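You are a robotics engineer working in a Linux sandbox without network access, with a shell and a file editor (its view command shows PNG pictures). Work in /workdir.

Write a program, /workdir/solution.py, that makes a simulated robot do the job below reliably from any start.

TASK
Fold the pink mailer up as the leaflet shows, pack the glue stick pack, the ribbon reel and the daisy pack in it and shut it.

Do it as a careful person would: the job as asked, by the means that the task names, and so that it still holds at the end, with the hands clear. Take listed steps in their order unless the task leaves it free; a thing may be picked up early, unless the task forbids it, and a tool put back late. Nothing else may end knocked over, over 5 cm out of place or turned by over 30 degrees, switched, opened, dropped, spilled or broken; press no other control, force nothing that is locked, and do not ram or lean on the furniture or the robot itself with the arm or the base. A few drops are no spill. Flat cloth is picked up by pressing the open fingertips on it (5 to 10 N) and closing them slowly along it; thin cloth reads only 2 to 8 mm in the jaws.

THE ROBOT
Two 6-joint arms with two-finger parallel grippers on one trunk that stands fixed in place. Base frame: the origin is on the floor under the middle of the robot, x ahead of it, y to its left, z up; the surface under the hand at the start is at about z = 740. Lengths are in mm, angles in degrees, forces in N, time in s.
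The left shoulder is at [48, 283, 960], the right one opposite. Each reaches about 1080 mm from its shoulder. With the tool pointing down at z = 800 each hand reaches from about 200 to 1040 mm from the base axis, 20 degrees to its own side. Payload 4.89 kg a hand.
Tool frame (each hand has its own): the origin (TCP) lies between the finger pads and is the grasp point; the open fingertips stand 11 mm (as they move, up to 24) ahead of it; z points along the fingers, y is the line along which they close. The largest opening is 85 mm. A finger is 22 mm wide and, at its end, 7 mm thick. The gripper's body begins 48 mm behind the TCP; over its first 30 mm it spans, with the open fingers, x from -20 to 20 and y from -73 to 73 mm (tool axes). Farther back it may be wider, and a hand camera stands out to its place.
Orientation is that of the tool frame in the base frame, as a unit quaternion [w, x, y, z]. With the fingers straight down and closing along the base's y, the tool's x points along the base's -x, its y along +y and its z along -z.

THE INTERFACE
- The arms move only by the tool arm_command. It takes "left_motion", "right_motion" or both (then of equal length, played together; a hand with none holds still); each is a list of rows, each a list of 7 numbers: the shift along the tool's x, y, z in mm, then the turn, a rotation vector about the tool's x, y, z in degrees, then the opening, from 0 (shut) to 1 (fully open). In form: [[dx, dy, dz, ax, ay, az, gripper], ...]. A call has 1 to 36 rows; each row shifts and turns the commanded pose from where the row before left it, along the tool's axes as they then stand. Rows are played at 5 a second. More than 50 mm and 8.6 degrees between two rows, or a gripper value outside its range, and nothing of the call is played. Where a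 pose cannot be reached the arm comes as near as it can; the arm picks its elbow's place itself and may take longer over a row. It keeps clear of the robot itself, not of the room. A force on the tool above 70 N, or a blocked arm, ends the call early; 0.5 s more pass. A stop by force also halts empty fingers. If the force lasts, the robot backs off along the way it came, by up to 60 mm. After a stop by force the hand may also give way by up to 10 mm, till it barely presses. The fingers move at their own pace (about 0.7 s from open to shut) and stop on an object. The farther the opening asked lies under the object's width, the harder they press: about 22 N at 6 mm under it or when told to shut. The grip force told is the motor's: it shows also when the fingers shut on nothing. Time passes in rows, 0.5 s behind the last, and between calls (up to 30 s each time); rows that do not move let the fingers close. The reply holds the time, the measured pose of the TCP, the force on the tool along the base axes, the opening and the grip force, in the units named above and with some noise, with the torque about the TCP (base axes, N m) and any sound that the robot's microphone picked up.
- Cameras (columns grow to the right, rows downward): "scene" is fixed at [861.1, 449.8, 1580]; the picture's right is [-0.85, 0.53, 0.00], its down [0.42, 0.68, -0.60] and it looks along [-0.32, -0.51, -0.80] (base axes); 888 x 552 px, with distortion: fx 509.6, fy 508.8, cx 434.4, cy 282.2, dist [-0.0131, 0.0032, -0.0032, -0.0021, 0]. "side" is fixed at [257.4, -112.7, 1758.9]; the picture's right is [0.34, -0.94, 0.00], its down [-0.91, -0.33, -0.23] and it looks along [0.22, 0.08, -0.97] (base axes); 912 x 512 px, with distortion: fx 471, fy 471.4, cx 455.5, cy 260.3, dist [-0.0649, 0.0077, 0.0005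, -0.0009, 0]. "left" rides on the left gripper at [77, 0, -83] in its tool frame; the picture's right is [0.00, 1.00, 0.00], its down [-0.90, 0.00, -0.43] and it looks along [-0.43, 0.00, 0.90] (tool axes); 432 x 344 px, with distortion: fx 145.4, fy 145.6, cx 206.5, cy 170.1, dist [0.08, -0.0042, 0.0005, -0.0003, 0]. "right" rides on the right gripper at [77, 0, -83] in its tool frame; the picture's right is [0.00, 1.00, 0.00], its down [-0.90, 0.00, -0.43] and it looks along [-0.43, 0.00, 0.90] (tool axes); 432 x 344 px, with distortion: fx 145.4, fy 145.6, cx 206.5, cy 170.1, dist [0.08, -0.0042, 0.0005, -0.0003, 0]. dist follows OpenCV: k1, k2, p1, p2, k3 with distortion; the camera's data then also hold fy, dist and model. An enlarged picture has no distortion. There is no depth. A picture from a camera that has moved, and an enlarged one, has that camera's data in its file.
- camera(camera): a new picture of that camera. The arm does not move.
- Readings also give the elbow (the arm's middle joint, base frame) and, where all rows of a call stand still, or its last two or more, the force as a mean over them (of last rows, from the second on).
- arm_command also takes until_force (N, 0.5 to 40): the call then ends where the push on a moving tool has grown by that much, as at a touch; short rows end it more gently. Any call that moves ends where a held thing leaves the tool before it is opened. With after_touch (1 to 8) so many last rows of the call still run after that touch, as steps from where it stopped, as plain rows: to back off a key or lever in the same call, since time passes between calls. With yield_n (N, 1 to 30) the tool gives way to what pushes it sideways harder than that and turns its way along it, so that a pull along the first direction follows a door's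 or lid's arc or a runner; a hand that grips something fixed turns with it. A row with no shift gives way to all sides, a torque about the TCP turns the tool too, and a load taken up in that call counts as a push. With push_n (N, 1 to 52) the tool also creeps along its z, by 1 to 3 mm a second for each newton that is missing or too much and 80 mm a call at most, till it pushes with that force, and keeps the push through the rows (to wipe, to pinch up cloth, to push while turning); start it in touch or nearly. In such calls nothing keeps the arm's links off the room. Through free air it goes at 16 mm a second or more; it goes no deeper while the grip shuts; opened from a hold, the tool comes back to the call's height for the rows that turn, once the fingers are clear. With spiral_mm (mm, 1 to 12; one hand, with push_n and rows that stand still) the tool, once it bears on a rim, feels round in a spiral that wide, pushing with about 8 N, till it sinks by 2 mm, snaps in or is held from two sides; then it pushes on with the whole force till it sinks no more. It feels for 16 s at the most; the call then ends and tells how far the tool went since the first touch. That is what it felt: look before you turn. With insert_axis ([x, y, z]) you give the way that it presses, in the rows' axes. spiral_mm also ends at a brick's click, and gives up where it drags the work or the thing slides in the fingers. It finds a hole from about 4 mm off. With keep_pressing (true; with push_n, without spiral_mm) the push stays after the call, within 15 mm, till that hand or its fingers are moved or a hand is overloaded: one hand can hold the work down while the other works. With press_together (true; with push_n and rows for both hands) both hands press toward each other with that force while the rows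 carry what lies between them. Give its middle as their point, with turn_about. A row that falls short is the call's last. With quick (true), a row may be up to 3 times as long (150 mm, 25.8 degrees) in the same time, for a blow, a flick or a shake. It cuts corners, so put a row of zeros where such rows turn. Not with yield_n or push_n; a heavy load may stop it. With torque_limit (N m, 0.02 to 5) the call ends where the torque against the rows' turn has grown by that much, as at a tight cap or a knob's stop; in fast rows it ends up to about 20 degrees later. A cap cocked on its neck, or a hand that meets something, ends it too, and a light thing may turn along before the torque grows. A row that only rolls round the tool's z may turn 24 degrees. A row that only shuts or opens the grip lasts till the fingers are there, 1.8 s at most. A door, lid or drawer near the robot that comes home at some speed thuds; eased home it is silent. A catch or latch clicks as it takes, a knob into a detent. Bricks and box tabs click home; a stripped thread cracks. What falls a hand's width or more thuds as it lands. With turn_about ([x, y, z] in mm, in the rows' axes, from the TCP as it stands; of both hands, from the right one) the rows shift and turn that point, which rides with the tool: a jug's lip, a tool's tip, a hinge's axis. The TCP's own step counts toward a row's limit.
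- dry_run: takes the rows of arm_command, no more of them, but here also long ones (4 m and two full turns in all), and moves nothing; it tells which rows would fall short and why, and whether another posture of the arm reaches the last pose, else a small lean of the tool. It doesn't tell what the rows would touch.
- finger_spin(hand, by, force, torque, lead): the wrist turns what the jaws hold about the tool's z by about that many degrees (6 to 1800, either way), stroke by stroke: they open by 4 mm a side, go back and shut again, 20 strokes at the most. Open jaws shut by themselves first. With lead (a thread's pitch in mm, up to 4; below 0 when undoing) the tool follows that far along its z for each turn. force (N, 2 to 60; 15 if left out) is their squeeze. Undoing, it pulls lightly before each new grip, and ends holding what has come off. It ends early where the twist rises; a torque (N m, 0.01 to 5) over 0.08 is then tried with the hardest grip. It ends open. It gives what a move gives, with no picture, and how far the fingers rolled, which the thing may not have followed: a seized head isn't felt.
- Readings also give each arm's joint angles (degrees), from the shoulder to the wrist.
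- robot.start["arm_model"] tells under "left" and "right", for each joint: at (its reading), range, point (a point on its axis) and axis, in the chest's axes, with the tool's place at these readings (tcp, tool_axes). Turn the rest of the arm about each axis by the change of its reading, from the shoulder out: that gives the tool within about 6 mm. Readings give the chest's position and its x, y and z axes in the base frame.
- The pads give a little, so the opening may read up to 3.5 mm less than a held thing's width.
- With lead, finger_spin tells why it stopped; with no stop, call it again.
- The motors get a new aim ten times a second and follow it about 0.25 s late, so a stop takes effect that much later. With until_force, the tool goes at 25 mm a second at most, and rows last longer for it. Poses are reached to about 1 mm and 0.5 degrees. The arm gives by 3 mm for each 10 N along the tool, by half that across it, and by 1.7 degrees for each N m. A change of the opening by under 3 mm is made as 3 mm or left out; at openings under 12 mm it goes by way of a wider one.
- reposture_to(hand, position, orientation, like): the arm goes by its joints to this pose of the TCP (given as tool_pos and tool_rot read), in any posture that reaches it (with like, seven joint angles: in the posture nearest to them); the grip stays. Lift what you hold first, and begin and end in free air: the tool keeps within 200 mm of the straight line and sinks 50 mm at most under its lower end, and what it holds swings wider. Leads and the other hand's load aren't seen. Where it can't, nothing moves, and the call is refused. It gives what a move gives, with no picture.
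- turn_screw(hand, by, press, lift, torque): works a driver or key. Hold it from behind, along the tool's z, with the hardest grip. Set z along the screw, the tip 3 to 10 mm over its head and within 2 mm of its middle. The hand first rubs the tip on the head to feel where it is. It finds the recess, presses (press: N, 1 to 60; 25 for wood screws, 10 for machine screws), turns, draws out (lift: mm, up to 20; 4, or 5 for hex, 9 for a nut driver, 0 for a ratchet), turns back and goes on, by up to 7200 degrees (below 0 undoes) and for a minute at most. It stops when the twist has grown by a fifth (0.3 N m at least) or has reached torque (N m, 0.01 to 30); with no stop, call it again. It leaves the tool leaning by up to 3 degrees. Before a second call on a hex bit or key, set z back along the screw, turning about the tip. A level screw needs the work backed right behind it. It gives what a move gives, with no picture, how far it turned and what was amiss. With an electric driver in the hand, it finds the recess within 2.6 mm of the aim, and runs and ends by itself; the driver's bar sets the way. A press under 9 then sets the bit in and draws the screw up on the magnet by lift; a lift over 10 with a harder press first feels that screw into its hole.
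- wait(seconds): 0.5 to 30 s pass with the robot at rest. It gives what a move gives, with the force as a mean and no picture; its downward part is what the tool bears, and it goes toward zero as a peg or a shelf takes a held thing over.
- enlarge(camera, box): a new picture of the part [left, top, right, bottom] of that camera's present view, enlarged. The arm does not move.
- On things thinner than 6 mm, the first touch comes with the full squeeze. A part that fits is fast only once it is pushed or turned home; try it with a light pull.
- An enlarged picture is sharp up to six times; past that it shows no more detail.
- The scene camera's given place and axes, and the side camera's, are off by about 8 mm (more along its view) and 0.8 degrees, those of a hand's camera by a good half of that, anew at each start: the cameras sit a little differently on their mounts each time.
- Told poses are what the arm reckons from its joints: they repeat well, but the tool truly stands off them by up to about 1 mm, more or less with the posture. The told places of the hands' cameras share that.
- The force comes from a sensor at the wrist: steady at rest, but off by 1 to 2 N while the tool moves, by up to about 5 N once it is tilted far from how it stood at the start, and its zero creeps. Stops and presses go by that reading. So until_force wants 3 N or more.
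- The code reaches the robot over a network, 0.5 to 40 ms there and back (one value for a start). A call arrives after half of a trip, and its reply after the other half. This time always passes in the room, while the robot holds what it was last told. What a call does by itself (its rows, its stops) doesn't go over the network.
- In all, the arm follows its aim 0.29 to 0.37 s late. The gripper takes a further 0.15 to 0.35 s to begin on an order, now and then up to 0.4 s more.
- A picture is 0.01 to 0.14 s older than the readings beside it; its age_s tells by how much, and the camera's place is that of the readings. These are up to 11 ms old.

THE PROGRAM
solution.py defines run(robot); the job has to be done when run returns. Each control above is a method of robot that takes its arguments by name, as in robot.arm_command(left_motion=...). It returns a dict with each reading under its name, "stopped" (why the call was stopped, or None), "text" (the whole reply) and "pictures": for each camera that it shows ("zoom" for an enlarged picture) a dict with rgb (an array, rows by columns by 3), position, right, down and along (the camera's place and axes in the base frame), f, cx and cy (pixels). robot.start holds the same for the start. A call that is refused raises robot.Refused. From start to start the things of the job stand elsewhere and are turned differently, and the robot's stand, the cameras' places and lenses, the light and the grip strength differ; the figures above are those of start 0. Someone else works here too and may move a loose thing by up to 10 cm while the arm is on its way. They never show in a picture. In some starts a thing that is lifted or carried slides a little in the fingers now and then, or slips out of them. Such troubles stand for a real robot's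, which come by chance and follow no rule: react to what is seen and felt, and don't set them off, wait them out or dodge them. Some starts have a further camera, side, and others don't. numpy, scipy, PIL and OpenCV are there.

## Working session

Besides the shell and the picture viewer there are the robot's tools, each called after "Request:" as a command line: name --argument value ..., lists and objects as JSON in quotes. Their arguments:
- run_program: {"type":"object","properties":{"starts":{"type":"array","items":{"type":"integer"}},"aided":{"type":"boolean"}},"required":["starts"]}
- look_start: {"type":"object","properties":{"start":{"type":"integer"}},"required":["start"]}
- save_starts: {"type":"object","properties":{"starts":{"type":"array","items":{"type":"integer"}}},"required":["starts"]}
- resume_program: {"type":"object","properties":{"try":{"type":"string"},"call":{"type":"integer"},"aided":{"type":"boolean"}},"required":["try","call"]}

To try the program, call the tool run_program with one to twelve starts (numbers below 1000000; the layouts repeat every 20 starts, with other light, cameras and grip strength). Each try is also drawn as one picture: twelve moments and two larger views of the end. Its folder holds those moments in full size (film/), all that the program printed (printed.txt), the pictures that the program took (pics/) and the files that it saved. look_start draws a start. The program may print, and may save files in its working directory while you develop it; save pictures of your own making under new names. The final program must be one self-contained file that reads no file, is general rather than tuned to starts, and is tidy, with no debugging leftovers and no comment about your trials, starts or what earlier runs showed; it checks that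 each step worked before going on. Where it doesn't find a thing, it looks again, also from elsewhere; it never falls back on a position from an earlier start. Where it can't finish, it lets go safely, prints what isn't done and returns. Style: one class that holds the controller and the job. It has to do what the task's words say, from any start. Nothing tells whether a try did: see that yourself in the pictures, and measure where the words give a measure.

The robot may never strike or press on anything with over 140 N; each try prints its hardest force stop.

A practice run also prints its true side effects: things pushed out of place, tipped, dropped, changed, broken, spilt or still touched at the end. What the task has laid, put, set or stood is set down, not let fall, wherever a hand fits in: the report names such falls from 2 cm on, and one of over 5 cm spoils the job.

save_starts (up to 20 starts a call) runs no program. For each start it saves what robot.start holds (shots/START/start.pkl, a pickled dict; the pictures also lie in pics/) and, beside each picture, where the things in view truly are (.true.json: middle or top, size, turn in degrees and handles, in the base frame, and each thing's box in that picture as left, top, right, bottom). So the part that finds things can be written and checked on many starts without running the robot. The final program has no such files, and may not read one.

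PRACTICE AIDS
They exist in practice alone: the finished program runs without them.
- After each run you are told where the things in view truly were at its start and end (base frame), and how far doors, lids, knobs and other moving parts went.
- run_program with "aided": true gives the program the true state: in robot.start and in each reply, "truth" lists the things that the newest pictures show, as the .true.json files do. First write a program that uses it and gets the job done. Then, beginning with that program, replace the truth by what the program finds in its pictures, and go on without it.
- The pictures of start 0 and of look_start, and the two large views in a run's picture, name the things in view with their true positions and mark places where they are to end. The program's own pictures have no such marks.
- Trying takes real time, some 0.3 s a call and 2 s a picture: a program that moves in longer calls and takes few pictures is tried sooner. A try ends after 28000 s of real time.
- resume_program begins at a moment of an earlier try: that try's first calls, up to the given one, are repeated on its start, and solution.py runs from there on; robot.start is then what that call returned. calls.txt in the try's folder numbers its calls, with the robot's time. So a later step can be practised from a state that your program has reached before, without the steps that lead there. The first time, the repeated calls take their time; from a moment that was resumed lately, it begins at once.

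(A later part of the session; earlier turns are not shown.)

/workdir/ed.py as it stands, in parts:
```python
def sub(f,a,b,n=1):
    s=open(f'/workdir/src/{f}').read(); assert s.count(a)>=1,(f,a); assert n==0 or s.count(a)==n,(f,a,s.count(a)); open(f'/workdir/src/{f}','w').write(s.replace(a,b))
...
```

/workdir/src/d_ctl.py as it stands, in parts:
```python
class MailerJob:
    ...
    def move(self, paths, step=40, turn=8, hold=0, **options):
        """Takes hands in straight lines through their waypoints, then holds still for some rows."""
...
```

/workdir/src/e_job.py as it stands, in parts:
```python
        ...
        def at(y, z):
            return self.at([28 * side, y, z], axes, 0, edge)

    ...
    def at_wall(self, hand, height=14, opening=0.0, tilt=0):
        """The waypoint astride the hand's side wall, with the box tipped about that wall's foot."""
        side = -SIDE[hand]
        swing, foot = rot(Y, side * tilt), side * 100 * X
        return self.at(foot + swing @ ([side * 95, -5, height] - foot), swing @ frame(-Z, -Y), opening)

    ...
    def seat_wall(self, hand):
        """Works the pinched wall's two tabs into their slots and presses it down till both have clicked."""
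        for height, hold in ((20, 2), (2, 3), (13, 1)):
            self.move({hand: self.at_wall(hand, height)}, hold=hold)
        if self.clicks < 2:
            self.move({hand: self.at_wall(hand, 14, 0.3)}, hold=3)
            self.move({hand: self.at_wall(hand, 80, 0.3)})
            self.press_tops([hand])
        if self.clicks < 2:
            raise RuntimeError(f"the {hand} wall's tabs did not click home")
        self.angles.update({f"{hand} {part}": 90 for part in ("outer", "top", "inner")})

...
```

```bash
cd /workdir; sed -n 292,565p src/e_job.py
```

```text
        outline = mailer_rims({})[0]
        low = outline[outline[:, 1] < 120]
        taken = np.vstack([place(pose, outline) for pose in [self.pose] + self.route(sideways)]
                          + [place(pose, low) for pose in poses_between(sideways, away)]
                          + [place(self.pose, [[x, -145, 0] for x in (-40, 0, 40)]),
                             place(away, [[x, y, 0] for x in range(-390, 391, 20) for y in (-35, 25)])])[:, :2]
        for name in sorted(GOODS, key=lambda name: -abs(self.goods[name][1])):
            if not self.handy(name, self.goods[name][:2], taken):
                self.put_aside(name, taken)

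    def stand_by(self, *hands):
        """Takes these hands, or both, up and to their own sides."""
        hands = [hand for hand in hands or SIDE if np.linalg.norm(self.aim[hand][0] - self.parked(hand)[0]) > 5]
        if hands:
            self.travel({hand: [self.shifted(hand, max(0, 900 - self.aim[hand][0][2]) * Z), self.parked(hand)]
                         for hand in hands})

    # ------------------------------------------------------------ the front wall

    def at_front(self, angle, rise=0, opening=0.0, reach=30.5):
        """The holder's waypoint on the front wall, when that stands at an angle."""
        side, swing = -SIDE[self.holder], rot(X, 90 - angle)
        return self.at([self.front_grip * side, -56.5, 1.5 + rise] + swing @ Z * reach,
                       swing @ lean(side * X, 15, -side * X), opening)

    def pinches(self, hand, least=1.5, most=5.5):
        return self.aim[hand][2] == 0 and least < self.width(hand) < most

    def expect_card(self, hand, what):
        if not self.pinches(hand):
            raise RuntimeError(f"the {what} is not between the fingers")

    def hold_blank(self):
        """Presses the helper's open fingers on the base, following the blank if it has been moved."""
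        axes = lean(Y, 28, Y)
        for _ in range(4):
            self.make_room()
            self.stand_by(self.holder)
            self.travel({self.helper: [self.at([0, 32, 150], axes, 1), self.at([0, 32, 50], axes, 1)]})
            if self.locate("front") < 12:
                self.move({self.helper: self.at([0, 32, 8], axes, 1)}, 20, hold=1)
                for force in (15, 40):
                    self.press(self.helper, force, (0, -0.3, -1), keep_pressing=True)
                if self.locate("front") < 12:
                    return
            self.move({self.helper: self.shifted(self.helper, 100 * Z)})
        raise RuntimeError("the blank does not lie still")

    def raise_front(self):
        """Levers the front wall up by its edge, pushes it upright from behind and pinches it."""
        self.hold_blank()
        hand, side = self.holder, -SIDE[self.holder]
        axes, edge, hinge, table = lean(Y, 1, -Y), -11 * X, -56.5, 0

        def at(y, z):
            return self.at([28 * side, y, z], axes, 0, edge)

        def arc(angle, radius, drop=0):
            return at(hinge - radius * cos(angle), table + radius * sin(angle) - drop)

        self.travel({hand: [at(-126, 110), at(-126, 70)]})
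        if self.angles["front"] < 12:
            self.move({hand: at(-125, 2)}, 20, hold=1)
            self.press(hand, 3, rows=4)
            self.move({hand: (self.measured(hand)[0] + 0.6 * Z, self.measured(hand)[1], 0)})
            for _ in range(4):
                self.press(hand, 17, Y, rows=6)
                if self.force(hand) @ rot(Z, self.pose[2]) @ Y < -12:
                    break
            _, y, table = self.tip(hand, edge)
            if abs(y + 119.4) > 7:
                raise RuntimeError("the front wall's edge was not felt")
            hinge = y + 62.9
            self.move({hand: [arc(angle, 58.4) for angle in (3, 7, 11, *range(15, 51, 5))]}, hold=1)
        self.move({hand: [at(-123, 44), at(-123, 9)]}, 15)
        self.move({hand: [arc(angle, 62.9, 15) for angle in range(22, 55, 8)] + [at(-78, 40), at(-60, 42)]},
                  10, hold=1)
        self.angles["front"] = 35
        grip = lean(side * X, 15, -side * X)
        if stretch(hand, place(self.pose, [130 * side, -85, 0])) > UPRIGHT_REACH + 20:
            grip = lean(side * X, -5, -side * X)
        self.travel({hand: [at(-105, 42), at(-110, 75), self.at([65 * side, -85, 75], grip, 0.8)]})
        self.move({hand: [self.at([55 * side, y, 31], grip, opening)
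                          for y, opening in ((-85, 0.8), (-70, 0.6), (-56, 0.45))]}, 15)
        self.move({hand: [self.at([55 * side, y, 32], grip, opening)
                          for y, opening in ((-53.5, 0.3), (-53.5, 0.2), (-55.5, 0.1), (-56.5, 0))]}, hold=4)
        self.expect_card(hand, "front wall")
        self.angles["front"] = 90
        self.move({self.helper: self.at([0, 65, 75], lean(Y, 28, Y), 1)})
        self.travel({self.helper: self.parked(self.helper)})

    def hold_front(self):
        """Pinches the front wall, unless it is held already, and sets it upright."""
        hand = self.holder
        if not self.pinches(hand):
            angle = np.clip(self.angles["front"], 40, 90)
            self.travel({hand: [self.at_front(angle, 50, 0.45, 95), self.at_front(angle, 0, 0.45, 80)]})
            self.move({hand: self.at_front(angle, 0, 0.45)}, 20)
            self.move({hand: self.at_front(angle)}, hold=4)
            self.expect_card(hand, "front wall")
            self.move({hand: [self.at_front(a) for a in np.linspace(angle, 90, 6)[1:]]}, hold=1)
            self.angles["front"] = 90

    def release_front(self, angle, opening=0.3):
        self.move({self.holder: self.at_front(angle, 0, opening)}, hold=2)
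        self.move({self.holder: self.at_front(angle, 0, opening, 90)})
        self.angles["front"] = 50

    def check_front_grip(self, *creases):
        """Takes a new grip on the front wall if the mailer has shifted in the fingers."""
        for _ in range(3):
            self.expect_card(self.holder, "front wall")
            self.locate(*creases)
            self.front_grip = np.clip(abs(self.tip(self.holder)[0]), 47, 63)
            position, axes, _ = self.at_front(90)
            if steps_between(self.measured(self.holder), (position, axes), 4, 3) == 1:
                return
            self.move({self.holder: self.shifted(self.holder, opening=0.3)}, hold=2)
            self.move({self.holder: self.shifted(self.holder, back=60)}, hold=2)
            self.angles["front"] = 50
            self.locate("front", *creases)
            self.hold_front()
        raise RuntimeError("the front wall does not sit square in the fingers")

    def carry(self, target, *creases):
        """Slides the mailer over the table to a pose, by its front wall."""
        self.hold_front()
        for _ in range(2):
            position, axes, _ = self.aim[self.holder]
            path = [(place(pose, self.local(position)), rot(Z, pose[2] - self.pose[2]) @ axes, 0.0)
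                    for pose in self.route(target)]
            self.pose = target
            self.move({self.holder: path}, hold=2)
            self.check_front_grip(*creases)
            if np.linalg.norm((self.pose - target)[:2]) < 15:
                return

    # ------------------------------------------------------------ the back wall

    def under_lid(self, angle, radius, tilt):
        """The helper's waypoint with its fingertips' edge at polar coordinates about the back crease."""
        return self.at([0, 56.5 + radius * cos(angle), radius * sin(angle)], lean(Y, tilt, Y), 0, -11 * X)

    def on_back(self, angle, radius, tilt):
        """The helper's waypoint on the outside of the back wall, when that stands at an angle."""
        axes, normal = lean(Y, tilt, Y), along_lid(angle - 180)
        return self.at(against([0, 56.5, 1.5] + radius * along_lid(angle - 90) + 1.5 * normal, normal, axes), axes)

    def raise_back(self):
        """Lifts the blank to get a finger under the lid, then holds the base down and swings the lid up."""
        holder, helper = self.holder, self.helper
        self.carry(self.work_poses()[0], "back")
        self.travel({helper: [self.under_lid(22.7, 286, 60), self.under_lid(9.7, 267, 60)]})
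        if self.angles["back"] < 30:
            self.move({holder: [self.at_front(90 - 58 * t, 90 * t) for t in np.linspace(0, 1, 8)[1:]]}, hold=2)
            self.expect_card(holder, "front wall")
            self.move({helper: self.under_lid(12.7, 204.5, 60)})
            self.move({holder: [self.at_front(32 + 8 * t, 90 - 90 * t) for t in (0.25, 0.5, 0.75, 1)]}, 25)
            self.release_front(40)
            axes = lean(-Y, 20, -Y)
            self.travel({holder: [self.at([0, -50, 110], axes, 1), self.at([0, -15, 50], axes, 1)]})
            self.move({holder: self.at([0, -12, 8], axes, 1)}, 15)
            self.press(holder, 30, (0, 0.2, -1), keep_pressing=True)
            swing = [20, 32, 44, 56, 68, 80, 92, 92, 78, 64, 50, 36]
            self.move({helper: [self.under_lid(a, 202, np.interp(a, [56, 80], [60, 55])) for a in swing]}, 25, 6, 1)
            self.angles["back"] = 42
            self.move({holder: self.at([0, -35, 100], axes, 1)}, hold=1)
            self.locate("front", "back")
            if self.angles["back"] < 25:
                raise RuntimeError("the back wall did not come up")
            self.hold_front()
        else:
            self.move({helper: self.under_lid(25, 202, 60)})
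        self.move({helper: [self.under_lid(*p) for p in ((50, 200, 60), (62, 195, 60), (74, 160, 58), (84, 110, 54))]
                   + [self.on_back(95, 55, 48)]}, 20, hold=1)
        self.crease_back()

    def crease_back(self):
        """Folds the back wall far over and holds it there, so that it springs back no farther than upright."""
        holder, helper = self.holder, self.helper
        self.move({holder: [self.at_front(angle) for angle in (78, 66, 54, 42, 32)],
                   helper: [self.on_back(angle, 52, tilt)
                            for angle, tilt in ((99, 48), (104, 47), (112, 45), (124, 40), (138, 35))]}, 15, hold=1)
        for angle in (150, 158, 165):
            self.move({helper: self.on_back(angle, 50, 24)}, hold=3)
        self.wait(20)
        self.move({helper: [self.on_back(*p) for p in ((135, 52, 35), (120, 52, 42), (100, 52, 48), (70, 55, 55))]
                   + [self.under_lid(39, 95, 55)]}, 20)
        self.move({holder: [self.at_front(angle) for angle in (43, 55, 65, 75, 83, 90)],
                   helper: self.shifted(helper, back=60)})
        self.stand_by(helper)
        self.angles.update({"back": 89, "left back ear": -30, "right back ear": -30})
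        self.check_front_grip("back")
        if self.angles["back"] < 82:
            raise RuntimeError("the back wall does not stay upright")

    # ------------------------------------------------------------ the ears and the side walls

    def on_ear(self, hand, end, angle, back=0, aside=0):
        """The waypoint that holds the back (end 1) or front (end -1) ear of the hand's side at an angle."""
        side = -SIDE[hand]
        along = np.array([side * cos(angle), -end * sin(angle), 0])
        normal = np.array([side * sin(angle), end * cos(angle), 0])
        if end > 0:
            bearing = np.interp(angle, [0, 60, 90, 160], [-35, -5, 12, 65])
            toward = np.array([side * cos(bearing), -sin(bearing), 0])
            axes = lean(toward, np.interp(angle, [70, 160], [40, 25]), toward)
            height = np.interp(angle, [0, 60, 100], [12, 16, 12])
        else:
            axes, height = lean([side, np.interp(angle, [70, 160], [0, 0.5]), 0], 15, side * X), 27
        tip = against([95 * side, 56.5 * end, height] + 36 * along + 1.5 * normal, normal, axes, 9 - end)
        return self.at(tip + end * aside * Y - back * axes[:, 2], axes)

    def fold_ears(self, hand):
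        """Sweeps both ears of a side far in, so that they spring back to about square."""
        for end, name, first, aside in ((1, "back", -45, 30), (-1, "front", 0, 22)):
            self.travel({hand: [self.on_ear(hand, end, first, back, 22) for back in (130, 70)]})
            self.move({hand: [self.on_ear(hand, end, first, 0, aside)]
                       + [self.on_ear(hand, end, angle) for angle in range(first, 166, 15)]}, 20, hold=10)
            self.move({hand: [self.on_ear(hand, end, angle) for angle in range(150, 70, -15)]
                       + [self.on_ear(hand, end, 75, 90)]}, 25)
            self.angles[f"{hand} {name} ear"] = 88

    def at_wall(self, hand, height=14, opening=0.0, tilt=0):
        """The waypoint astride the hand's side wall, with the box tipped about that wall's foot."""
        side = -SIDE[hand]
        swing, foot = rot(Y, side * tilt), side * 100 * X
        return self.at(foot + swing @ ([side * 95, -5, height] - foot), swing @ frame(-Z, -Y), opening)

    def beside_wall(self, hand, x, z, tilt, opening=0.0, finger=-1):
        """The waypoint with the inner (1) or outer (-1) fingertip at a place on the hand's side of the mailer."""
        side = -SIDE[hand]
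        return self.at([side * x, -5, z], lean(side * X, tilt, -Y), opening,
                       finger * side * (STROKE * opening / 2 + 3) * Y)

    def fold_side(self, hand, lifting):
        """Gets a finger under a side flap while the other hand lifts the mailer along a path,
        raises the flap and rolls it over the ears."""
        at, other = partial(self.beside_wall, hand), OTHER[hand]

        def around(angle, radius, opening=0.0):
            return at(98 + radius * cos(angle), radius * sin(angle), 60, opening, 1)

        if self.angles.get(f"{hand} outer", 0) < 25:
            self.clicks = 0
            self.fold_ears(hand)
            self.travel({hand: [at(250, 110, 60, 0, 1), at(255, 22, 60, 0, 1)]})
            self.move({other: lifting[1:]}, hold=1)
            if not self.pinches(other, most=11):
                raise RuntimeError("the mailer slipped from the fingers")
            self.move({hand: at(212, 22, 60, 0, 1)})
            self.move({other: lifting[-2::-1]})
            self.move({hand: [around(20, 112), around(32, 108), around(45, 104), around(55, 102, 0.5),
                              at(135, 92, 60, 0.5, 1)]}, 12, 6, 1)
        else:
            self.travel({hand: [at(230, 110, 60, 0.5), at(175, 35, 60, 0.5)]})
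        self.move({hand: [at(115, 48, 60, 0.5), at(103, 48, 60, 0.5)]}, 12, 6, 1)
        self.angles.update({f"{hand} outer": 50, f"{hand} top": 57, f"{hand} inner": 35})
        self.move({hand: [at(103, z, tilt, 0.5) for z, tilt in ((50, 40), (50, 20), (48, 0))]}, 12, 6, 1)
        self.pinch_roll(hand)
        self.seat_wall(hand)

    def pinch_roll(self, hand):
        """Bends the inner layer of a rolled wall down and pinches the wall low.

        The inner fingertip follows that layer's arc: it would stick and buckle if it slid down a flat slope.
        """
        at = partial(self.beside_wall, hand)
        for _ in range(3):
            for z, opening in ((44, 0.42), (38, 0.35), (33, 0.28), (31, 0.22)):
                self.move({hand: at(103, z, 0, opening)}, 12, hold=2)
            self.move({hand: at(103, 14, 0, 0.28)}, 9, hold=1)
            self.move({hand: self.at_wall(hand)}, hold=4)
            if self.pinches(hand, 6, 10.5):
```

```bash
cd /workdir; cat src/a_geo.py src/c_goods.py
```

```text
"""Folds the pink mailer, packs the three goods into it and shuts it.

Mailer frame: the origin is on the table under the middle of the base panel, X runs along the
base's length, Y toward the lid and Z up.  A pose is (x, y, yaw) in the robot's base frame.
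Lengths are in mm, angles in degrees.
"""
import re
from functools import partial

import cv2
import numpy as np
from scipy.optimize import least_squares
from scipy.spatial import cKDTree
from scipy.spatial.transform import Rotation

X, Y, Z = np.eye(3)
TABLE = 740.0
SIDE = {"left": 1, "right": -1}
OTHER = {"left": "right", "right": "left"}
STROKE = 85.0
FIRST_JOINT = np.array([60.0, 420.0])      # of the left arm; the right one mirrors it
GOODS = {"glue stick pack": (105, 46, 16), "ribbon reel": (52, 52, 18), "daisy pack": (55, 55, 18)}
AREA_IN_BOX = {"glue stick pack": 1800, "ribbon reel": 1300, "daisy pack": 3100}    # the daisies' with the reel's
GOOD_MATCH = 0.75
GRIP_HEIGHT = 7.0                          # of the fingertips over a thing's underside
UPRIGHT_REACH = 860.0                      # from the first joint, with the fingers straight down
LID_HINGE = np.array([0, 56.5, 64.5])
LID_LENGTH = 109.6
FLAP_AT_REST = 56.0                        # the angle that the folded tuck flap springs back to
CREASE_RANGES = {"front": (-8, 100), "back": (-8, 106), "outer": (-8, 100),
                 "lid": (-48, 94), "flap": (-8, 100), "wing": (-8, 100)}
AROUND = ((1, 0), (0, 1), (-1, 0), (0, -1))


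# ---------------------------------------------------------------- geometry

def sin(angle):
    return np.sin(np.radians(angle))


def cos(angle):
    return np.cos(np.radians(angle))


def wrap(angle):
    return (angle + 180) % 360 - 180


def unit(v):
    return np.asarray(v, float) / np.linalg.norm(v)


def rot(axis, angle):
    return Rotation.from_rotvec(unit(axis) * np.radians(angle)).as_matrix()


def frame(z, x):
    """Tool axes with the fingers along z and the camera toward x."""
    z = unit(z)
    x = unit(x - z * (x @ z))
    return np.column_stack([x, np.cross(z, x), z])


def lean(toward, angle, camera):
    """Tool axes for fingers that point down, with the body leaning toward a level direction."""
    return frame(-Z * cos(angle) - unit(toward) * sin(angle), camera)


def finger_reach(opening):
    """How far the fingertips stand ahead of the TCP."""
    def swing(half):
        return np.sqrt(57.15 ** 2 - (half - 5.1) ** 2)
    return 11 + 0.95 * (swing(STROKE * opening / 2) - swing(STROKE / 2))


def against(point, normal, axes, half=5.0):
    """Where the shut fingertips' middle is when they just touch a plane from its normal's side."""
    return point + normal * (11 * abs(normal @ axes[:, 0]) + half * abs(normal @ axes[:, 1]))


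def unrolled(hand, position, z):
    """Tool axes at a TCP position and finger direction with the last joint at zero."""
    w = (position - 242 * z)[:2] - FIRST_JOINT * [1, SIDE[hand]]
    a = np.arctan2(w[1], w[0]) + SIDE[hand] * np.arcsin(min(1, 134 / np.linalg.norm(w)))
    return frame(z, np.cross([-np.sin(a), np.cos(a), 0], z))


def roll_of(hand, position, axes):
    local = unrolled(hand, position, axes[:, 2]).T @ axes
    return np.degrees(np.arctan2(local[1, 0], local[0, 0]))


def steps_between(start, end, step, turn):
    angle = np.degrees(Rotation.from_matrix(start[1].T @ end[1]).magnitude())
    return int(np.ceil(max(np.linalg.norm(end[0] - start[0]) / step, angle / turn, 1)))


def straight(start, end, count):
    """Waypoints in even steps from one waypoint to another."""
    turn = Rotation.from_matrix(start[1].T @ end[1]).as_rotvec()
    return [(start[0] + (end[0] - start[0]) * t, start[1] @ Rotation.from_rotvec(turn * t).as_matrix(), end[2])
            for t in np.arange(1, count + 1) / count]


def swung(hand, start, end):
    """Waypoints from one waypoint to another that roll the way the last joint allows."""
    first, last = roll_of(hand, *start[:2]), roll_of(hand, *end[:2])
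    angle = abs(last - first) + np.degrees(np.arccos(np.clip(start[1][:, 2] @ end[1][:, 2], -1, 1)))
    count = int(np.ceil(max(np.linalg.norm(end[0] - start[0]) / 45, angle / 7.5, 1)))
    path = []
    for t in np.arange(1, count + 1) / count:
        position = start[0] + (end[0] - start[0]) * t
        axes = unrolled(hand, position, unit(start[1][:, 2] * (1 - t) + end[1][:, 2] * t))
        path.append((position, axes @ rot(Z, first + (last - first) * t), end[2]))
    return path


def command_rows(start, path):
    """The rows of arm_command that lead from one waypoint through others."""
    return [[float(v) for v in (*(a[1].T @ (b[0] - a[0])),
                                *Rotation.from_matrix(a[1].T @ b[1]).as_rotvec(degrees=True), b[2])]
            for a, b in zip([start] + path, path)]


def place(pose, points):
    """Points of the mailer's frame in the base frame."""
    return np.asarray(points, float) @ rot(Z, pose[2]).T + [pose[0], pose[1], TABLE]


def poses_between(start, end):
    """Poses that take the mailer from one pose to another, turning about the blank's middle."""
    turn = wrap(end[2] - start[2])
    a, b = place(start, 60 * Y), place(end, 60 * Y)
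    count = int(max(abs(turn) / 6, np.linalg.norm(b - a) / 25)) + 1
    poses = []
    for t in np.arange(1, count + 1) / count:
        yaw = start[2] + turn * t
        poses.append(np.r_[(a + (b - a) * t - rot(Z, yaw) @ (60 * Y))[:2], yaw])
    return poses


def stretch(hand, point):
    """Level distance of a point from the hand's first joint."""
    return np.linalg.norm(np.asarray(point)[..., :2] - FIRST_JOINT * [1, SIDE[hand]], axis=-1)


def along_lid(angle):
    """Direction from hinge to free edge of a panel that is turned forward from upright."""
    return np.array([0, -sin(angle), cos(angle)])


# ---------------------------------------------------------------- the mailer's panels

def mailer_panels():
    """For each panel: parent, a point and the axis of its crease, and its outline when flat."""
    def mirrored(half):
        return half + [(-x, y) for x, y in half[::-1]]

    notch = [(10 * cos(a), -119.4 + 10 * sin(a)) for a in (75, 45, 20, 0)]
    panels = {
        "base": (None, None, None, mirrored([(98.3, -56.5), (98.3, 56.5)])),
        "front": ("base", (0, -56.5), -X, mirrored(notch + [(95, -119.4), (95, -56.5)])),
        "back": ("base", (0, 56.5), X, mirrored([(95, 56.5), (95, 119.4)])),
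        "lid": ("back", (0, 119.4), X, mirrored([(87, 119.4), (87, 229)])),
        "flap": ("lid", (0, 229), X, mirrored([(82.5, 229), (82.5, 268), (76, 280), (64, 286)]))}
    ear = [(95, 59), (147, 59), (147, 102), (122, 116), (95, 117)]
    wing = [(87, 122), (101, 124), (121, 139.5), (134.5, 157), (140.6, 172), (140.6, 204), (87, 223)]
    sides = {
        "front ear": ("front", 95, [(x, -y) for x, y in ear]),
        "back ear": ("back", 95, ear),
        "outer": ("base", 98.3, [(98.3, -58), (161.3, -58), (161.3, 58), (98.3, 58)]),
        "top": ("{} outer", 161.3, [(161.3, -55), (168, -55), (168, 55), (161.3, 55)]),
        "inner": ("{} top", 168, [(168, -54), (229, -51), (229, 51), (168, 54)]),
        "wing": ("lid", 87, wing)}
    for hand, sign in SIDE.items():
        for name, (parent, crease, outline) in sides.items():
            panels[f"{hand} {name}"] = (parent.format(hand), (-sign * crease, 0), sign * Y,
                                        [(-sign * x, y) for x, y in outline])
    return panels


def rim(outline, spacing):
    """Points along a polygon, with the outward normals there."""
    corners = np.array(outline, float)
    following = np.roll(corners, -1, 0)
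    way = np.sign(np.sum(corners[:, 0] * following[:, 1] - corners[:, 1] * following[:, 0]))
    points, normals = [], []
    for a, b in zip(corners, following):
        count = max(1, round(np.linalg.norm(b - a) / spacing))
        points += [a + (b - a) * (i + 0.5) / count for i in range(count)]
        normals += [way * unit([b[1] - a[1], a[0] - b[0]])] * count
    return np.array(points), np.array(normals)


PANELS = mailer_panels()
RIMS = {name: rim(panel[3], 6) for name, panel in PANELS.items()}
PANEL_ENDS = np.cumsum([len(points) for points, _ in RIMS.values()])[:-1]


def mailer_rims(angles):
    """Rim points of all panels at these crease angles, their outward and their face normals."""
    frames, points, outward, faces = {}, [], [], []
    for name, (parent, crease, axis, _) in PANELS.items():
        turn, shift = np.eye(3), np.zeros(3)
        if parent:
            fold, centre = rot(axis, angles.get(name, 0)), np.array([*crease, 1.5])
            turn, shift = frames[parent]
            turn, shift = turn @ fold, shift + turn @ (centre - fold @ centre)
        frames[name] = turn, shift
        flat, normals = RIMS[name]
        points.append(flat @ turn[:, :2].T + 1.5 * turn[:, 2] + shift)
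        outward.append(normals @ turn[:, :2].T)
        faces.append(np.tile(turn[:, 2], (len(flat), 1)))
    return np.vstack(points), np.vstack(outward), np.vstack(faces)


def top_outline(name):
    """Points round the top face of one of the goods, with their outward normals."""
    a, b = np.array(GOODS[name][:2]) / 2
    if name == "ribbon reel":
        return rim([(a * cos(angle), b * sin(angle)) for angle in range(0, 360, 5)], 2)
    return rim([(a, b), (-a, b), (-a, -b), (a, -b)], 2)


def rim_on_table(name, pose):
    return top_outline(name)[0] @ rot(Z, pose[2])[:2, :2].T + pose[:2]


def spot(view, name, centre, span, cell):
    """How well, from 0 to 1, and in what pose a thing's top face is seen within some mm of a point."""
    xs, ys = (c + np.arange(-s - 70, s + 70, cell) for c, s in zip(centre, np.broadcast_to(span, 2)))
    points = grid(xs, ys, GOODS[name][2])
    r, g, b = np.moveaxis(np.log(cv2.GaussianBlur(from_above(view, "rgb", points), (0, 0), 1) + 8), 2, 0)
    slope = np.array(np.gradient(b + 1.5 * (g - r), cell))
    slope /= np.sqrt(np.sum(slope ** 2, 0) + 0.015 ** 2)
    coloured = g - r > 0.1 if name == "glue stick pack" else (abs(g - r) < 0.17) & (g > np.log(80))
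    size = int(30 / cell)
    likely = ((cv2.blur(np.float32(coloured), (size, size)) > 0.6)
              & (cv2.blur(abs(from_above(view, "card", points)), (4 * size, 4 * size)) > 0.15))
    outline, normals = top_outline(name)
    yaws = {"ribbon reel": [0], "daisy pack": np.arange(0, 90, 2 * cell)}.get(name, np.arange(0, 180, 1.5 * cell))
    best, reach = (0, None), int(60 / cell)
    for yaw in yaws if likely.any() else []:
        turn = rot(Z, yaw)[:2, :2]
        steps, inward = np.round(turn @ outline.T / cell).astype(int), -turn @ normals.T
        score = 0
        for axis in (0, 1):
            kernel = np.zeros((2 * reach + 1,) * 2, np.float32)
            np.add.at(kernel, tuple(steps + reach), inward[axis])
            score = score + (cv2.filter2D(slope[axis], -1, kernel) * likely)[reach:-reach, reach:-reach]
        i, j = np.add(np.unravel_index(np.argmax(score), score.shape), reach)
        quality = np.mean(np.sum(slope[:, i + steps[0], j + steps[1]] * inward, 0).clip(0) ** 4)
        if quality > best[0]:
            best = quality, np.array([xs[i], ys[j], yaw])
    return best


def colour_in_box(view, pose, name):
    """Points of the mailer's frame, 2 mm apart, where the colour of one of the goods shows in the box."""
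    glue = name == "glue stick pack"
    reach = 116 if glue else 86
    points = grid(np.arange(-reach, reach + 1, 2), np.arange(-42, 51, 2), 28 - TABLE)
    r, g, _ = np.moveaxis(np.log(from_above(view, "rgb", place(pose, points)) + 8), 2, 0)
    green = g - r - np.percentile(g - r, 30)
    shown = green > 0.58 if glue else (green > 0.19) & (green < 0.58)
    return points[cv2.medianBlur(np.uint8(shown), 11) > 0][:, :2]


def table_top(views, pose):
    """The table's near edge, where the things at its far side begin, and points well within its free top."""
    points = grid(np.arange(200, 1200, 5), np.arange(-800, 800, 5), 0)
    free = np.max([from_above(view, "wood", points) for view in views if view["name"] in SIDE], 0) > 0.5
    free = free.astype(np.uint8)
    blank = (place(pose, mailer_rims({})[0]) - points[0, 0])[:, 1::-1] / 5
    cv2.fillConvexPoly(free, cv2.convexHull(np.round(blank).astype(np.int32)), 1)
    free = cv2.morphologyEx(free, cv2.MORPH_OPEN, np.ones((7, 7), np.uint8))
    outline = max(cv2.findContours(free, cv2.RETR_EXTERNAL, cv2.CHAIN_APPROX_NONE)[0], key=cv2.contourArea)
    free = cv2.drawContours(np.zeros_like(free), [outline], 0, 1, cv2.FILLED)
    free = cv2.morphologyEx(free, cv2.MORPH_CLOSE, np.ones((19, 19), np.uint8))
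    xs, ys = points[:, 0, 0], points[0, :, 1]
    near = np.percentile(xs[np.argmax(free[:, abs(ys) < 400], 0)], 60)
    far = np.percentile(xs[::-1][np.argmax(free[::-1, abs(ys) < 250], 0)], 10)
    inner = (5 * cv2.distanceTransform(free, cv2.DIST_L2, 5) > 75) & (points[..., 0] < far - 60)
    return near, far, points[::3, ::3][inner[::3, ::3]][:, :2]
```

```bash
cd /workdir; cat src/b_vis.py; cat src/x_res.py; cat sm.sh; cat ed.py
```

```text
# ---------------------------------------------------------------- pictures

def make_view(name, picture, mount, error):
    """A picture with its camera, and maps that tell card (+1) from wood (-1)."""
    view = {key: np.asarray(picture[key], float) for key in ("position", "right", "down", "along")}
    view.update(name=name, mount=mount, error=error, rgb=np.asarray(picture["rgb"], np.float32),
                focal=np.array([picture["f"], picture.get("fy", picture["f"])]),
                centre=np.array([picture["cx"], picture["cy"]]),
                dist=np.asarray(picture["dist"] if "dist" in picture else np.zeros(5), float))
    r, g, b = np.moveaxis(np.log(cv2.GaussianBlur(view["rgb"], (0, 0), 0.6) + 8), 2, 0)
    lit = r > np.log(70)
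    view["blue"] = b - g
    view["pale"] = (lit & (b - g > -0.15) & ((r - g > 0.13) | (r > np.log(240)))).astype(np.float32)
    view["wood"] = (lit & (g - b > np.maximum(0.17, 0.55 * (r - g))) & (r - g > 0.05)).astype(np.float32)
    view["card"] = (lit & (b - g > -0.1) & (r - g > 0.12 - 2 * np.maximum(0, b - g))) - view["wood"]
    return view


def camera_of(view, error=None):
    """The camera's place and axes, corrected by a shift and a turn on its mount."""
    error = view["error"] if error is None else error
    turn = Rotation.from_rotvec(view["mount"] @ np.radians(error[3:])).as_matrix()
    return (view["position"] + view["mount"] @ error[:3],
            turn @ np.column_stack([view["right"], view["down"], view["along"]]))


def project(view, points, error=None):
    """Pixels of points of the base frame, and whether each lies before the lens."""
    eye, axes = camera_of(view, error)
    local = (points - eye) @ axes
    x, y = np.moveaxis(local[..., :2] / np.maximum(local[..., 2:], 10), -1, 0)
    r2 = x * x + y * y
    ahead = (local[..., 2] > 10) & (r2 < 4)
    shrink = np.sqrt(4 / np.maximum(r2, 4))
    x, y, r2 = x * shrink, y * shrink, np.minimum(r2, 4)
    k1, k2, p1, p2, k3 = view["dist"]
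    radial = 1 + r2 * (k1 + r2 * (k2 + r2 * k3))
    bent = np.stack([x * radial + 2 * p1 * x * y + p2 * (r2 + 2 * x * x),
                     y * radial + p1 * (r2 + 2 * y * y) + 2 * p2 * x * y], -1)
    return bent * view["focal"] + view["centre"], ahead


def sample(image, pixels):
    """Values of an image at a two-dimensional array of pixels; zero outside it."""
    return cv2.remap(image, pixels.astype(np.float32), None, cv2.INTER_LINEAR)


def grid(xs, ys, height):
    """Level points at a height over the table, in rows along x and columns along y."""
    return np.stack([*np.meshgrid(xs, ys, indexing="ij"), np.full((len(xs), len(ys)), TABLE + height)], -1)


def from_above(view, key, points):
    """One of a view's maps as it looks on a level grid."""
    pixels, ahead = project(view, points)
    return sample(view[key], np.where(ahead[..., None], pixels, -9))


def facing(view, pose, rims, error=None):
    """The rims of the card's faces that are turned to the camera, in the base frame."""
    points, faces = place(pose, rims[0]), rims[2] @ rot(Z, pose[2]).T
    toward = np.sum((view["position"] - points) * faces, 1, keepdims=True)
    return points + 1.5 * faces * np.tanh(toward / 10)


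def silhouette(view, pose, rims):
    """Mask of the pixels that the mailer would cover."""
    mask = np.zeros(view["blue"].shape, np.uint8)
    pixels, _ = project(view, facing(view, pose, rims))
    for panel in np.split(np.round(pixels * 8).astype(np.int32), PANEL_ENDS):
        cv2.fillPoly(mask, [panel], 1, shift=3)
    return cv2.morphologyEx(mask, cv2.MORPH_CLOSE, np.ones((3, 3), np.uint8)).astype(np.float32)


def contour(view, pose, rims):
    """Which rim points lie on the silhouette's border: indices, pixels, normals, pixels per mm."""
    points, turn = facing(view, pose, rims), rot(Z, pose[2])
    pixels, ahead = project(view, points)
    tangent = project(view, points + np.cross(rims[2], rims[1]) @ turn.T)[0] - pixels
    normals = tangent[:, ::-1] * [1, -1] / (np.linalg.norm(tangent, axis=1, keepdims=True) + 1e-9)
    outward = project(view, points + rims[1] @ turn.T)[0] - pixels
    normals *= np.sign(np.sum(normals * outward, 1, keepdims=True))
    cover = sample(silhouette(view, pose, rims), pixels[:, None] + normals[:, None] * np.c_[[-3, 2.5, 5]])
    index = np.flatnonzero(ahead & (cover[:, 0] > 0.9) & (cover[:, 1:].max(1) < 0.1))
    scale = view["focal"][0] / ((points[index] - view["position"]) @ view["along"])
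    return index, pixels[index], normals[index], scale


def card_edges(view, pose, rims, reach):
    """Steps from card to wood within some mm of the border: indices, pixels, normals, pixels per mm."""
    index, pixels, normals, scale = contour(view, pose, rims)
    if not len(index):
        return index, pixels, normals, scale
    steps = np.arange(-20, 20.1, 0.5)
    line = pixels[:, None] + normals[:, None] * steps[:, None]
    blue, pale, wood = (sample(view[key], line) for key in ("blue", "pale", "wood"))
    inside, outside = np.roll(blue, 4, 1), np.roll(blue, -4, 1)
    level = blue - (inside + outside) / 2
    after = np.roll(level, -1, 1)
    crossing = ((level >= 0) & (after < 0) & (inside - outside > 0.12) & (np.roll(pale, 5, 1) > 0.7)
                & (np.roll(wood, -6, 1) > 0.7) & (abs(steps) <= np.clip(reach * scale, 1.5, 16)[:, None]))
    best = np.argmin(np.where(crossing, abs(steps), 99), 1)
    rows = np.flatnonzero(crossing.any(1))
    a, b = level[rows, best[rows]], after[rows, best[rows]]
    found = pixels[rows] + normals[rows] * (steps[best[rows]] + 0.5 * a / (a - b))[:, None]
    return index[rows], found, normals[rows], scale[rows]


def search_mailer(views, pose, angles, span, turn):
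    """The pose, within some mm and degrees of a guess, that best covers the card in the views."""
    rims = mailer_rims(angles)
    for step, turn_step in ((20, 10), (6, 3)):
        shifts = np.arange(-(span // step), span // step + 1) * step
        offsets = grid(shifts, shifts, -TABLE).reshape(-1, 1, 3)
        yaws = pose[2] + np.arange(-(turn // turn_step), turn // turn_step + 1) * turn_step
        scores = np.zeros((len(yaws), len(offsets)))
        for view in views:
            index = contour(view, pose, rims)[0][::2] if angles else FLAT_BORDER
            card = cv2.GaussianBlur(view["card"], (0, 0), 1.5)
            for i, yaw in enumerate(yaws if len(index) else []):
                for way in (-1, 1):
                    points = place([*pose[:2], yaw], rims[0][index] + way * (step / 2 + 3) * rims[1][index])
                    pixels, ahead = project(view, points + offsets)
                    scores[i] -= way * np.sum(sample(card, pixels) * ahead, 1)
        i, j = np.unravel_index(np.argmax(scores - 0.01 * np.linalg.norm(offsets[:, 0], axis=1)), scores.shape)
        pose, span, turn = np.array([*(pose[:2] + offsets[j, 0, :2]), yaws[i]]), 18, 9
    return pose


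def search_angle(views, pose, angles, name):
    """The angle of one crease at which the mailer best covers the card in the views."""
    def cover(angle):
        rims = mailer_rims({**angles, name: angle})
        return sum(np.sum(silhouette(view, pose, rims) * view["card"]) for view in views)
    low, high = CREASE_RANGES[name.split()[-1]]
    return max(range(low + 8, high - 2, 8), key=lambda angle: cover(angle) - abs(angle - angles.get(name, 0)))


def fit_mailer(views, pose, angles, creases=(), cameras=()):
    """Fits the pose, the named creases and the named cameras' mounts to the card's edges."""
    guess = np.r_[pose, [angles.get(name, 0) for name in creases], np.zeros(6 * len(cameras))]
    mounts = [[4.5] * 3 + [0.45] * 3 if name in SIDE else [9] * 3 + [0.8] * 3 for name in cameras]
    spread = np.r_[20, 20, 8, [12] * len(creases), np.ravel(mounts)]
    bounds = np.tile([-np.inf, np.inf], (len(guess), 1))
    for i, name in enumerate(creases):
        bounds[3 + i] = CREASE_RANGES[name.split()[-1]]

    def unpack(x):
        errors = dict(zip(cameras, x[3 + len(creases):].reshape(-1, 6)))
        return x[:3], {**angles, **dict(zip(creases, x[3:]))}, errors

    def residuals(x):
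        at, folds, errors = unpack(x)
        rims = mailer_rims(folds) if creases else start_rims
        parts = [0.5 * (x - guess) / spread]
        for view, (index, found, normals, _) in zip(views, edges):
            pixels, _ = project(view, facing(view, at, [r[index] for r in rims]), errors.get(view["name"]))
            parts.append(0.7 * np.sum((pixels - found) * normals, 1))
        return np.concatenate(parts)

    x = guess
    for reach in (18, 9, 4):
        start_rims = mailer_rims(unpack(x)[1])
        edges = [card_edges(view, x[:3], start_rims, reach) for view in views]
        x = least_squares(residuals, np.clip(x, bounds[:, 0] + 1, bounds[:, 1] - 1), bounds=bounds.T,
                          loss="cauchy", f_scale=reach / 6, x_scale=spread, max_nfev=12).x
        for view in views:
            view["error"] = unpack(x)[2].get(view["name"], view["error"])
    return unpack(x)[:2]


def agreement(views, pose, angles):
    """How many border points the views confirm, and their share of those that can be judged."""
    rims, confirmed, denied = mailer_rims(angles), 0, 0
    for view in views:
        index, pixels, normals, scale = contour(view, pose, rims)
        if len(index):
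            offsets = normals * (2.5 + 3 * scale)[:, None]
            pairs = np.stack([pixels - offsets, pixels + offsets])
            (inside, outside), colours = sample(view["card"], pairs), np.log(sample(view["rgb"], pairs) + 8)
            confirmed += np.sum((inside > 0.5) & (outside < -0.5))
            alike = (np.ptp(colours[0] - colours[1], axis=1) < 0.1) & (colours[..., 0].min(0) > np.log(128))
            more_card = (np.minimum(inside, outside) > 0.5) & alike
            denied += np.sum((inside < -0.5) | more_card)
    return confirmed, confirmed / max(1, confirmed + denied)


def flat_border():
    """Indices of rim points on the flat blank's outer border."""
    points, outward, _ = mailer_rims({})
    polygons = [np.float32(panel[3]) for panel in PANELS.values()]
    return np.flatnonzero([all(cv2.pointPolygonTest(polygon, tuple(p), False) < 0 for polygon in polygons)
                           for p in (points + 10 * outward)[:, :2]])[::3]


FLAT_BORDER = flat_border()


def run(robot):
    j = MailerJob(robot)
    j.errors = {k: np.array(v) for k, v in {'scene': [8.571680744306791, -10.255485180720092, 0.03996375580338636, 0.879948886975819, -0.010854703799060048, -0.806958874043995], 'right': [-2.2490998186371223, -0.47101354226659947, 3.669676397730171, -0.16948686352076295, 0.7257325744204052, 0.015537279493063235], 'left': [2.092918528114419, -1.5251006461804784, -13.761798495987104, 0.2797114643793122, 0.20261778176195117, 0.5216028866053144], 'side': [-6.209310651774015, 9.368405258986176, -10.303251512502612, -0.03579998935800241, -0.1075327344142923, -0.2168926316087764]}.items()}
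    j.pose = np.array([596.1855914193053, -0.5821086909288857, -89.79082891483405]); j.angles = {'front': 90.0, 'back': 86.8642602892951, 'left back ear': -30.0, 'right back ear': 88.0, 'right front ear': 88.0, 'right outer': 50.0, 'right top': 57.0, 'right inner': 35.0}
    j.near, j.far = 360.0, 835.0; j.holder = "left"; j.helper = OTHER[j.holder]
    j.goods = {k: np.array(v, float) for k, v in {'glue stick pack': [722.0, 342.0, -34.0], 'ribbon reel': [587.0, -456.0, 112.0], 'daisy pack': [443.0, -309.0, 139.0]}.items()}
    j.free = grid(np.arange(j.near+75,j.far-60,15),np.arange(-515,600,15),0).reshape(-1,3)[:,:2]
    for h in SIDE:
        if j.width(h) < 11: j.aim[h] = (*j.aim[h][:2], 0.0)
    h = "right"; at = partial(j.beside_wall, h); j.aim[h] = at(103, 31, 0, 0.22); j.aim["left"] = j.at_front(90)
    j.move({h: at(103, 14, 0, 0.36)}, 9, hold=2)
    j.move({h: j.at_wall(h, 15)}, hold=3)
    j.move({h: j.at_wall(h, 21)}, hold=2)
    j.move({h: j.at_wall(h, 21)}, hold=2)
#!/bin/bash
# summary of a batch: sm.sh 049
for d in /workdir/runs/$1*; do echo "== $(basename $d) $(grep END $d/log.txt)"; grep -E "PRINT|left the tool|FAIL|limit|blocked|thud|SIGHT.*False|crack" $d/log.txt | grep -v "The mailer is folded" | cut -c1-${2:-170}; grep -E "LOC" $d/log.txt | awk '{for(i=1;i<=NF;i++) if($i=="agree" && ($(i+2)<0.92 || $(i+1)<250)) print "   low", $(i+2), $(i+1), $2}'; grep -E "LOC shut" $d/log.txt | tail -1 | cut -c1-130; done
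def sub(f,a,b,n=1):
    s=open(f'/workdir/src/{f}').read(); assert s.count(a)>=1,(f,a); assert n==0 or s.count(a)==n,(f,a,s.count(a)); open(f'/workdir/src/{f}','w').write(s.replace(a,b))
def method(name,new,f='e_job.py'):
    """replace a whole method"""
    import re
    s=open(f'/workdir/src/{f}').read(); a=s.index(f'    def {name}(')
    m=re.search(r'\n\n    (def |# ---)',s[a:]); b=a+m.start()+1 if m else len(s)
    open(f'/workdir/src/{f}','w').write(s[:a]+new.strip('\n')+'\n'+s[b:])
```

```bash
cd /workdir; python3 - <<'E'
exec(open('/workdir/ed.py').read())
sub('e_job.py','''            self.move({hand: at(103, 14, 0, 0.28)}, 9, hold=1)
            self.move({hand: self.at_wall(hand)}, hold=4)
''','''            self.move({hand: at(103, 14, 0, 0.36)}, 9, hold=2)
            self.move({hand: self.at_wall(hand, 15)}, hold=3)
            self.move({hand: self.at_wall(hand, 21)}, hold=2)
''')
sub('e_job.py','''for height, hold in ((20, 2), (2, 3), (13, 1)):''','''for height, hold in ((2, 3), (13, 1)):''')
E
./build.sh dev; sed -n 278,296p src/e_job.py; ls runs | tail -5
```

```text
1550 solution.py
        outline = mailer_rims(self.angles)[0]
        poses = poses_between(self.pose, target)
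        if max(place(pose, outline)[:, 0].max() for pose in poses) > self.far - 15:
            shift = place(target, 60 * Y) - place(self.pose, 60 * Y)
            poses = poses_between(self.pose, self.pose + shift) + poses_between(self.pose + shift, target)
        return poses

    def make_room(self):
        """Shares out the hands' parts, and clears the goods from the ways of the blank and the hands."""
        self.holder = "right" if abs(wrap(self.pose[2])) < 90 else "left"
        self.helper = OTHER[self.holder]
        for name in GOODS.keys() - self.goods.keys():
            self.find(name)
        sideways, away = self.work_poses()
        outline = mailer_rims({})[0]
        low = outline[outline[:, 1] < 120]
        taken = np.vstack([place(pose, outline) for pose in [self.pose] + self.route(sideways)]
                          + [place(pose, low) for pose in poses_between(sideways, away)]
                          + [place(self.pose, [[x, -145, 0] for x in (-40, 0, 40)]),
063_start248
063_start249
063_start250
063_start271
064_start240
```

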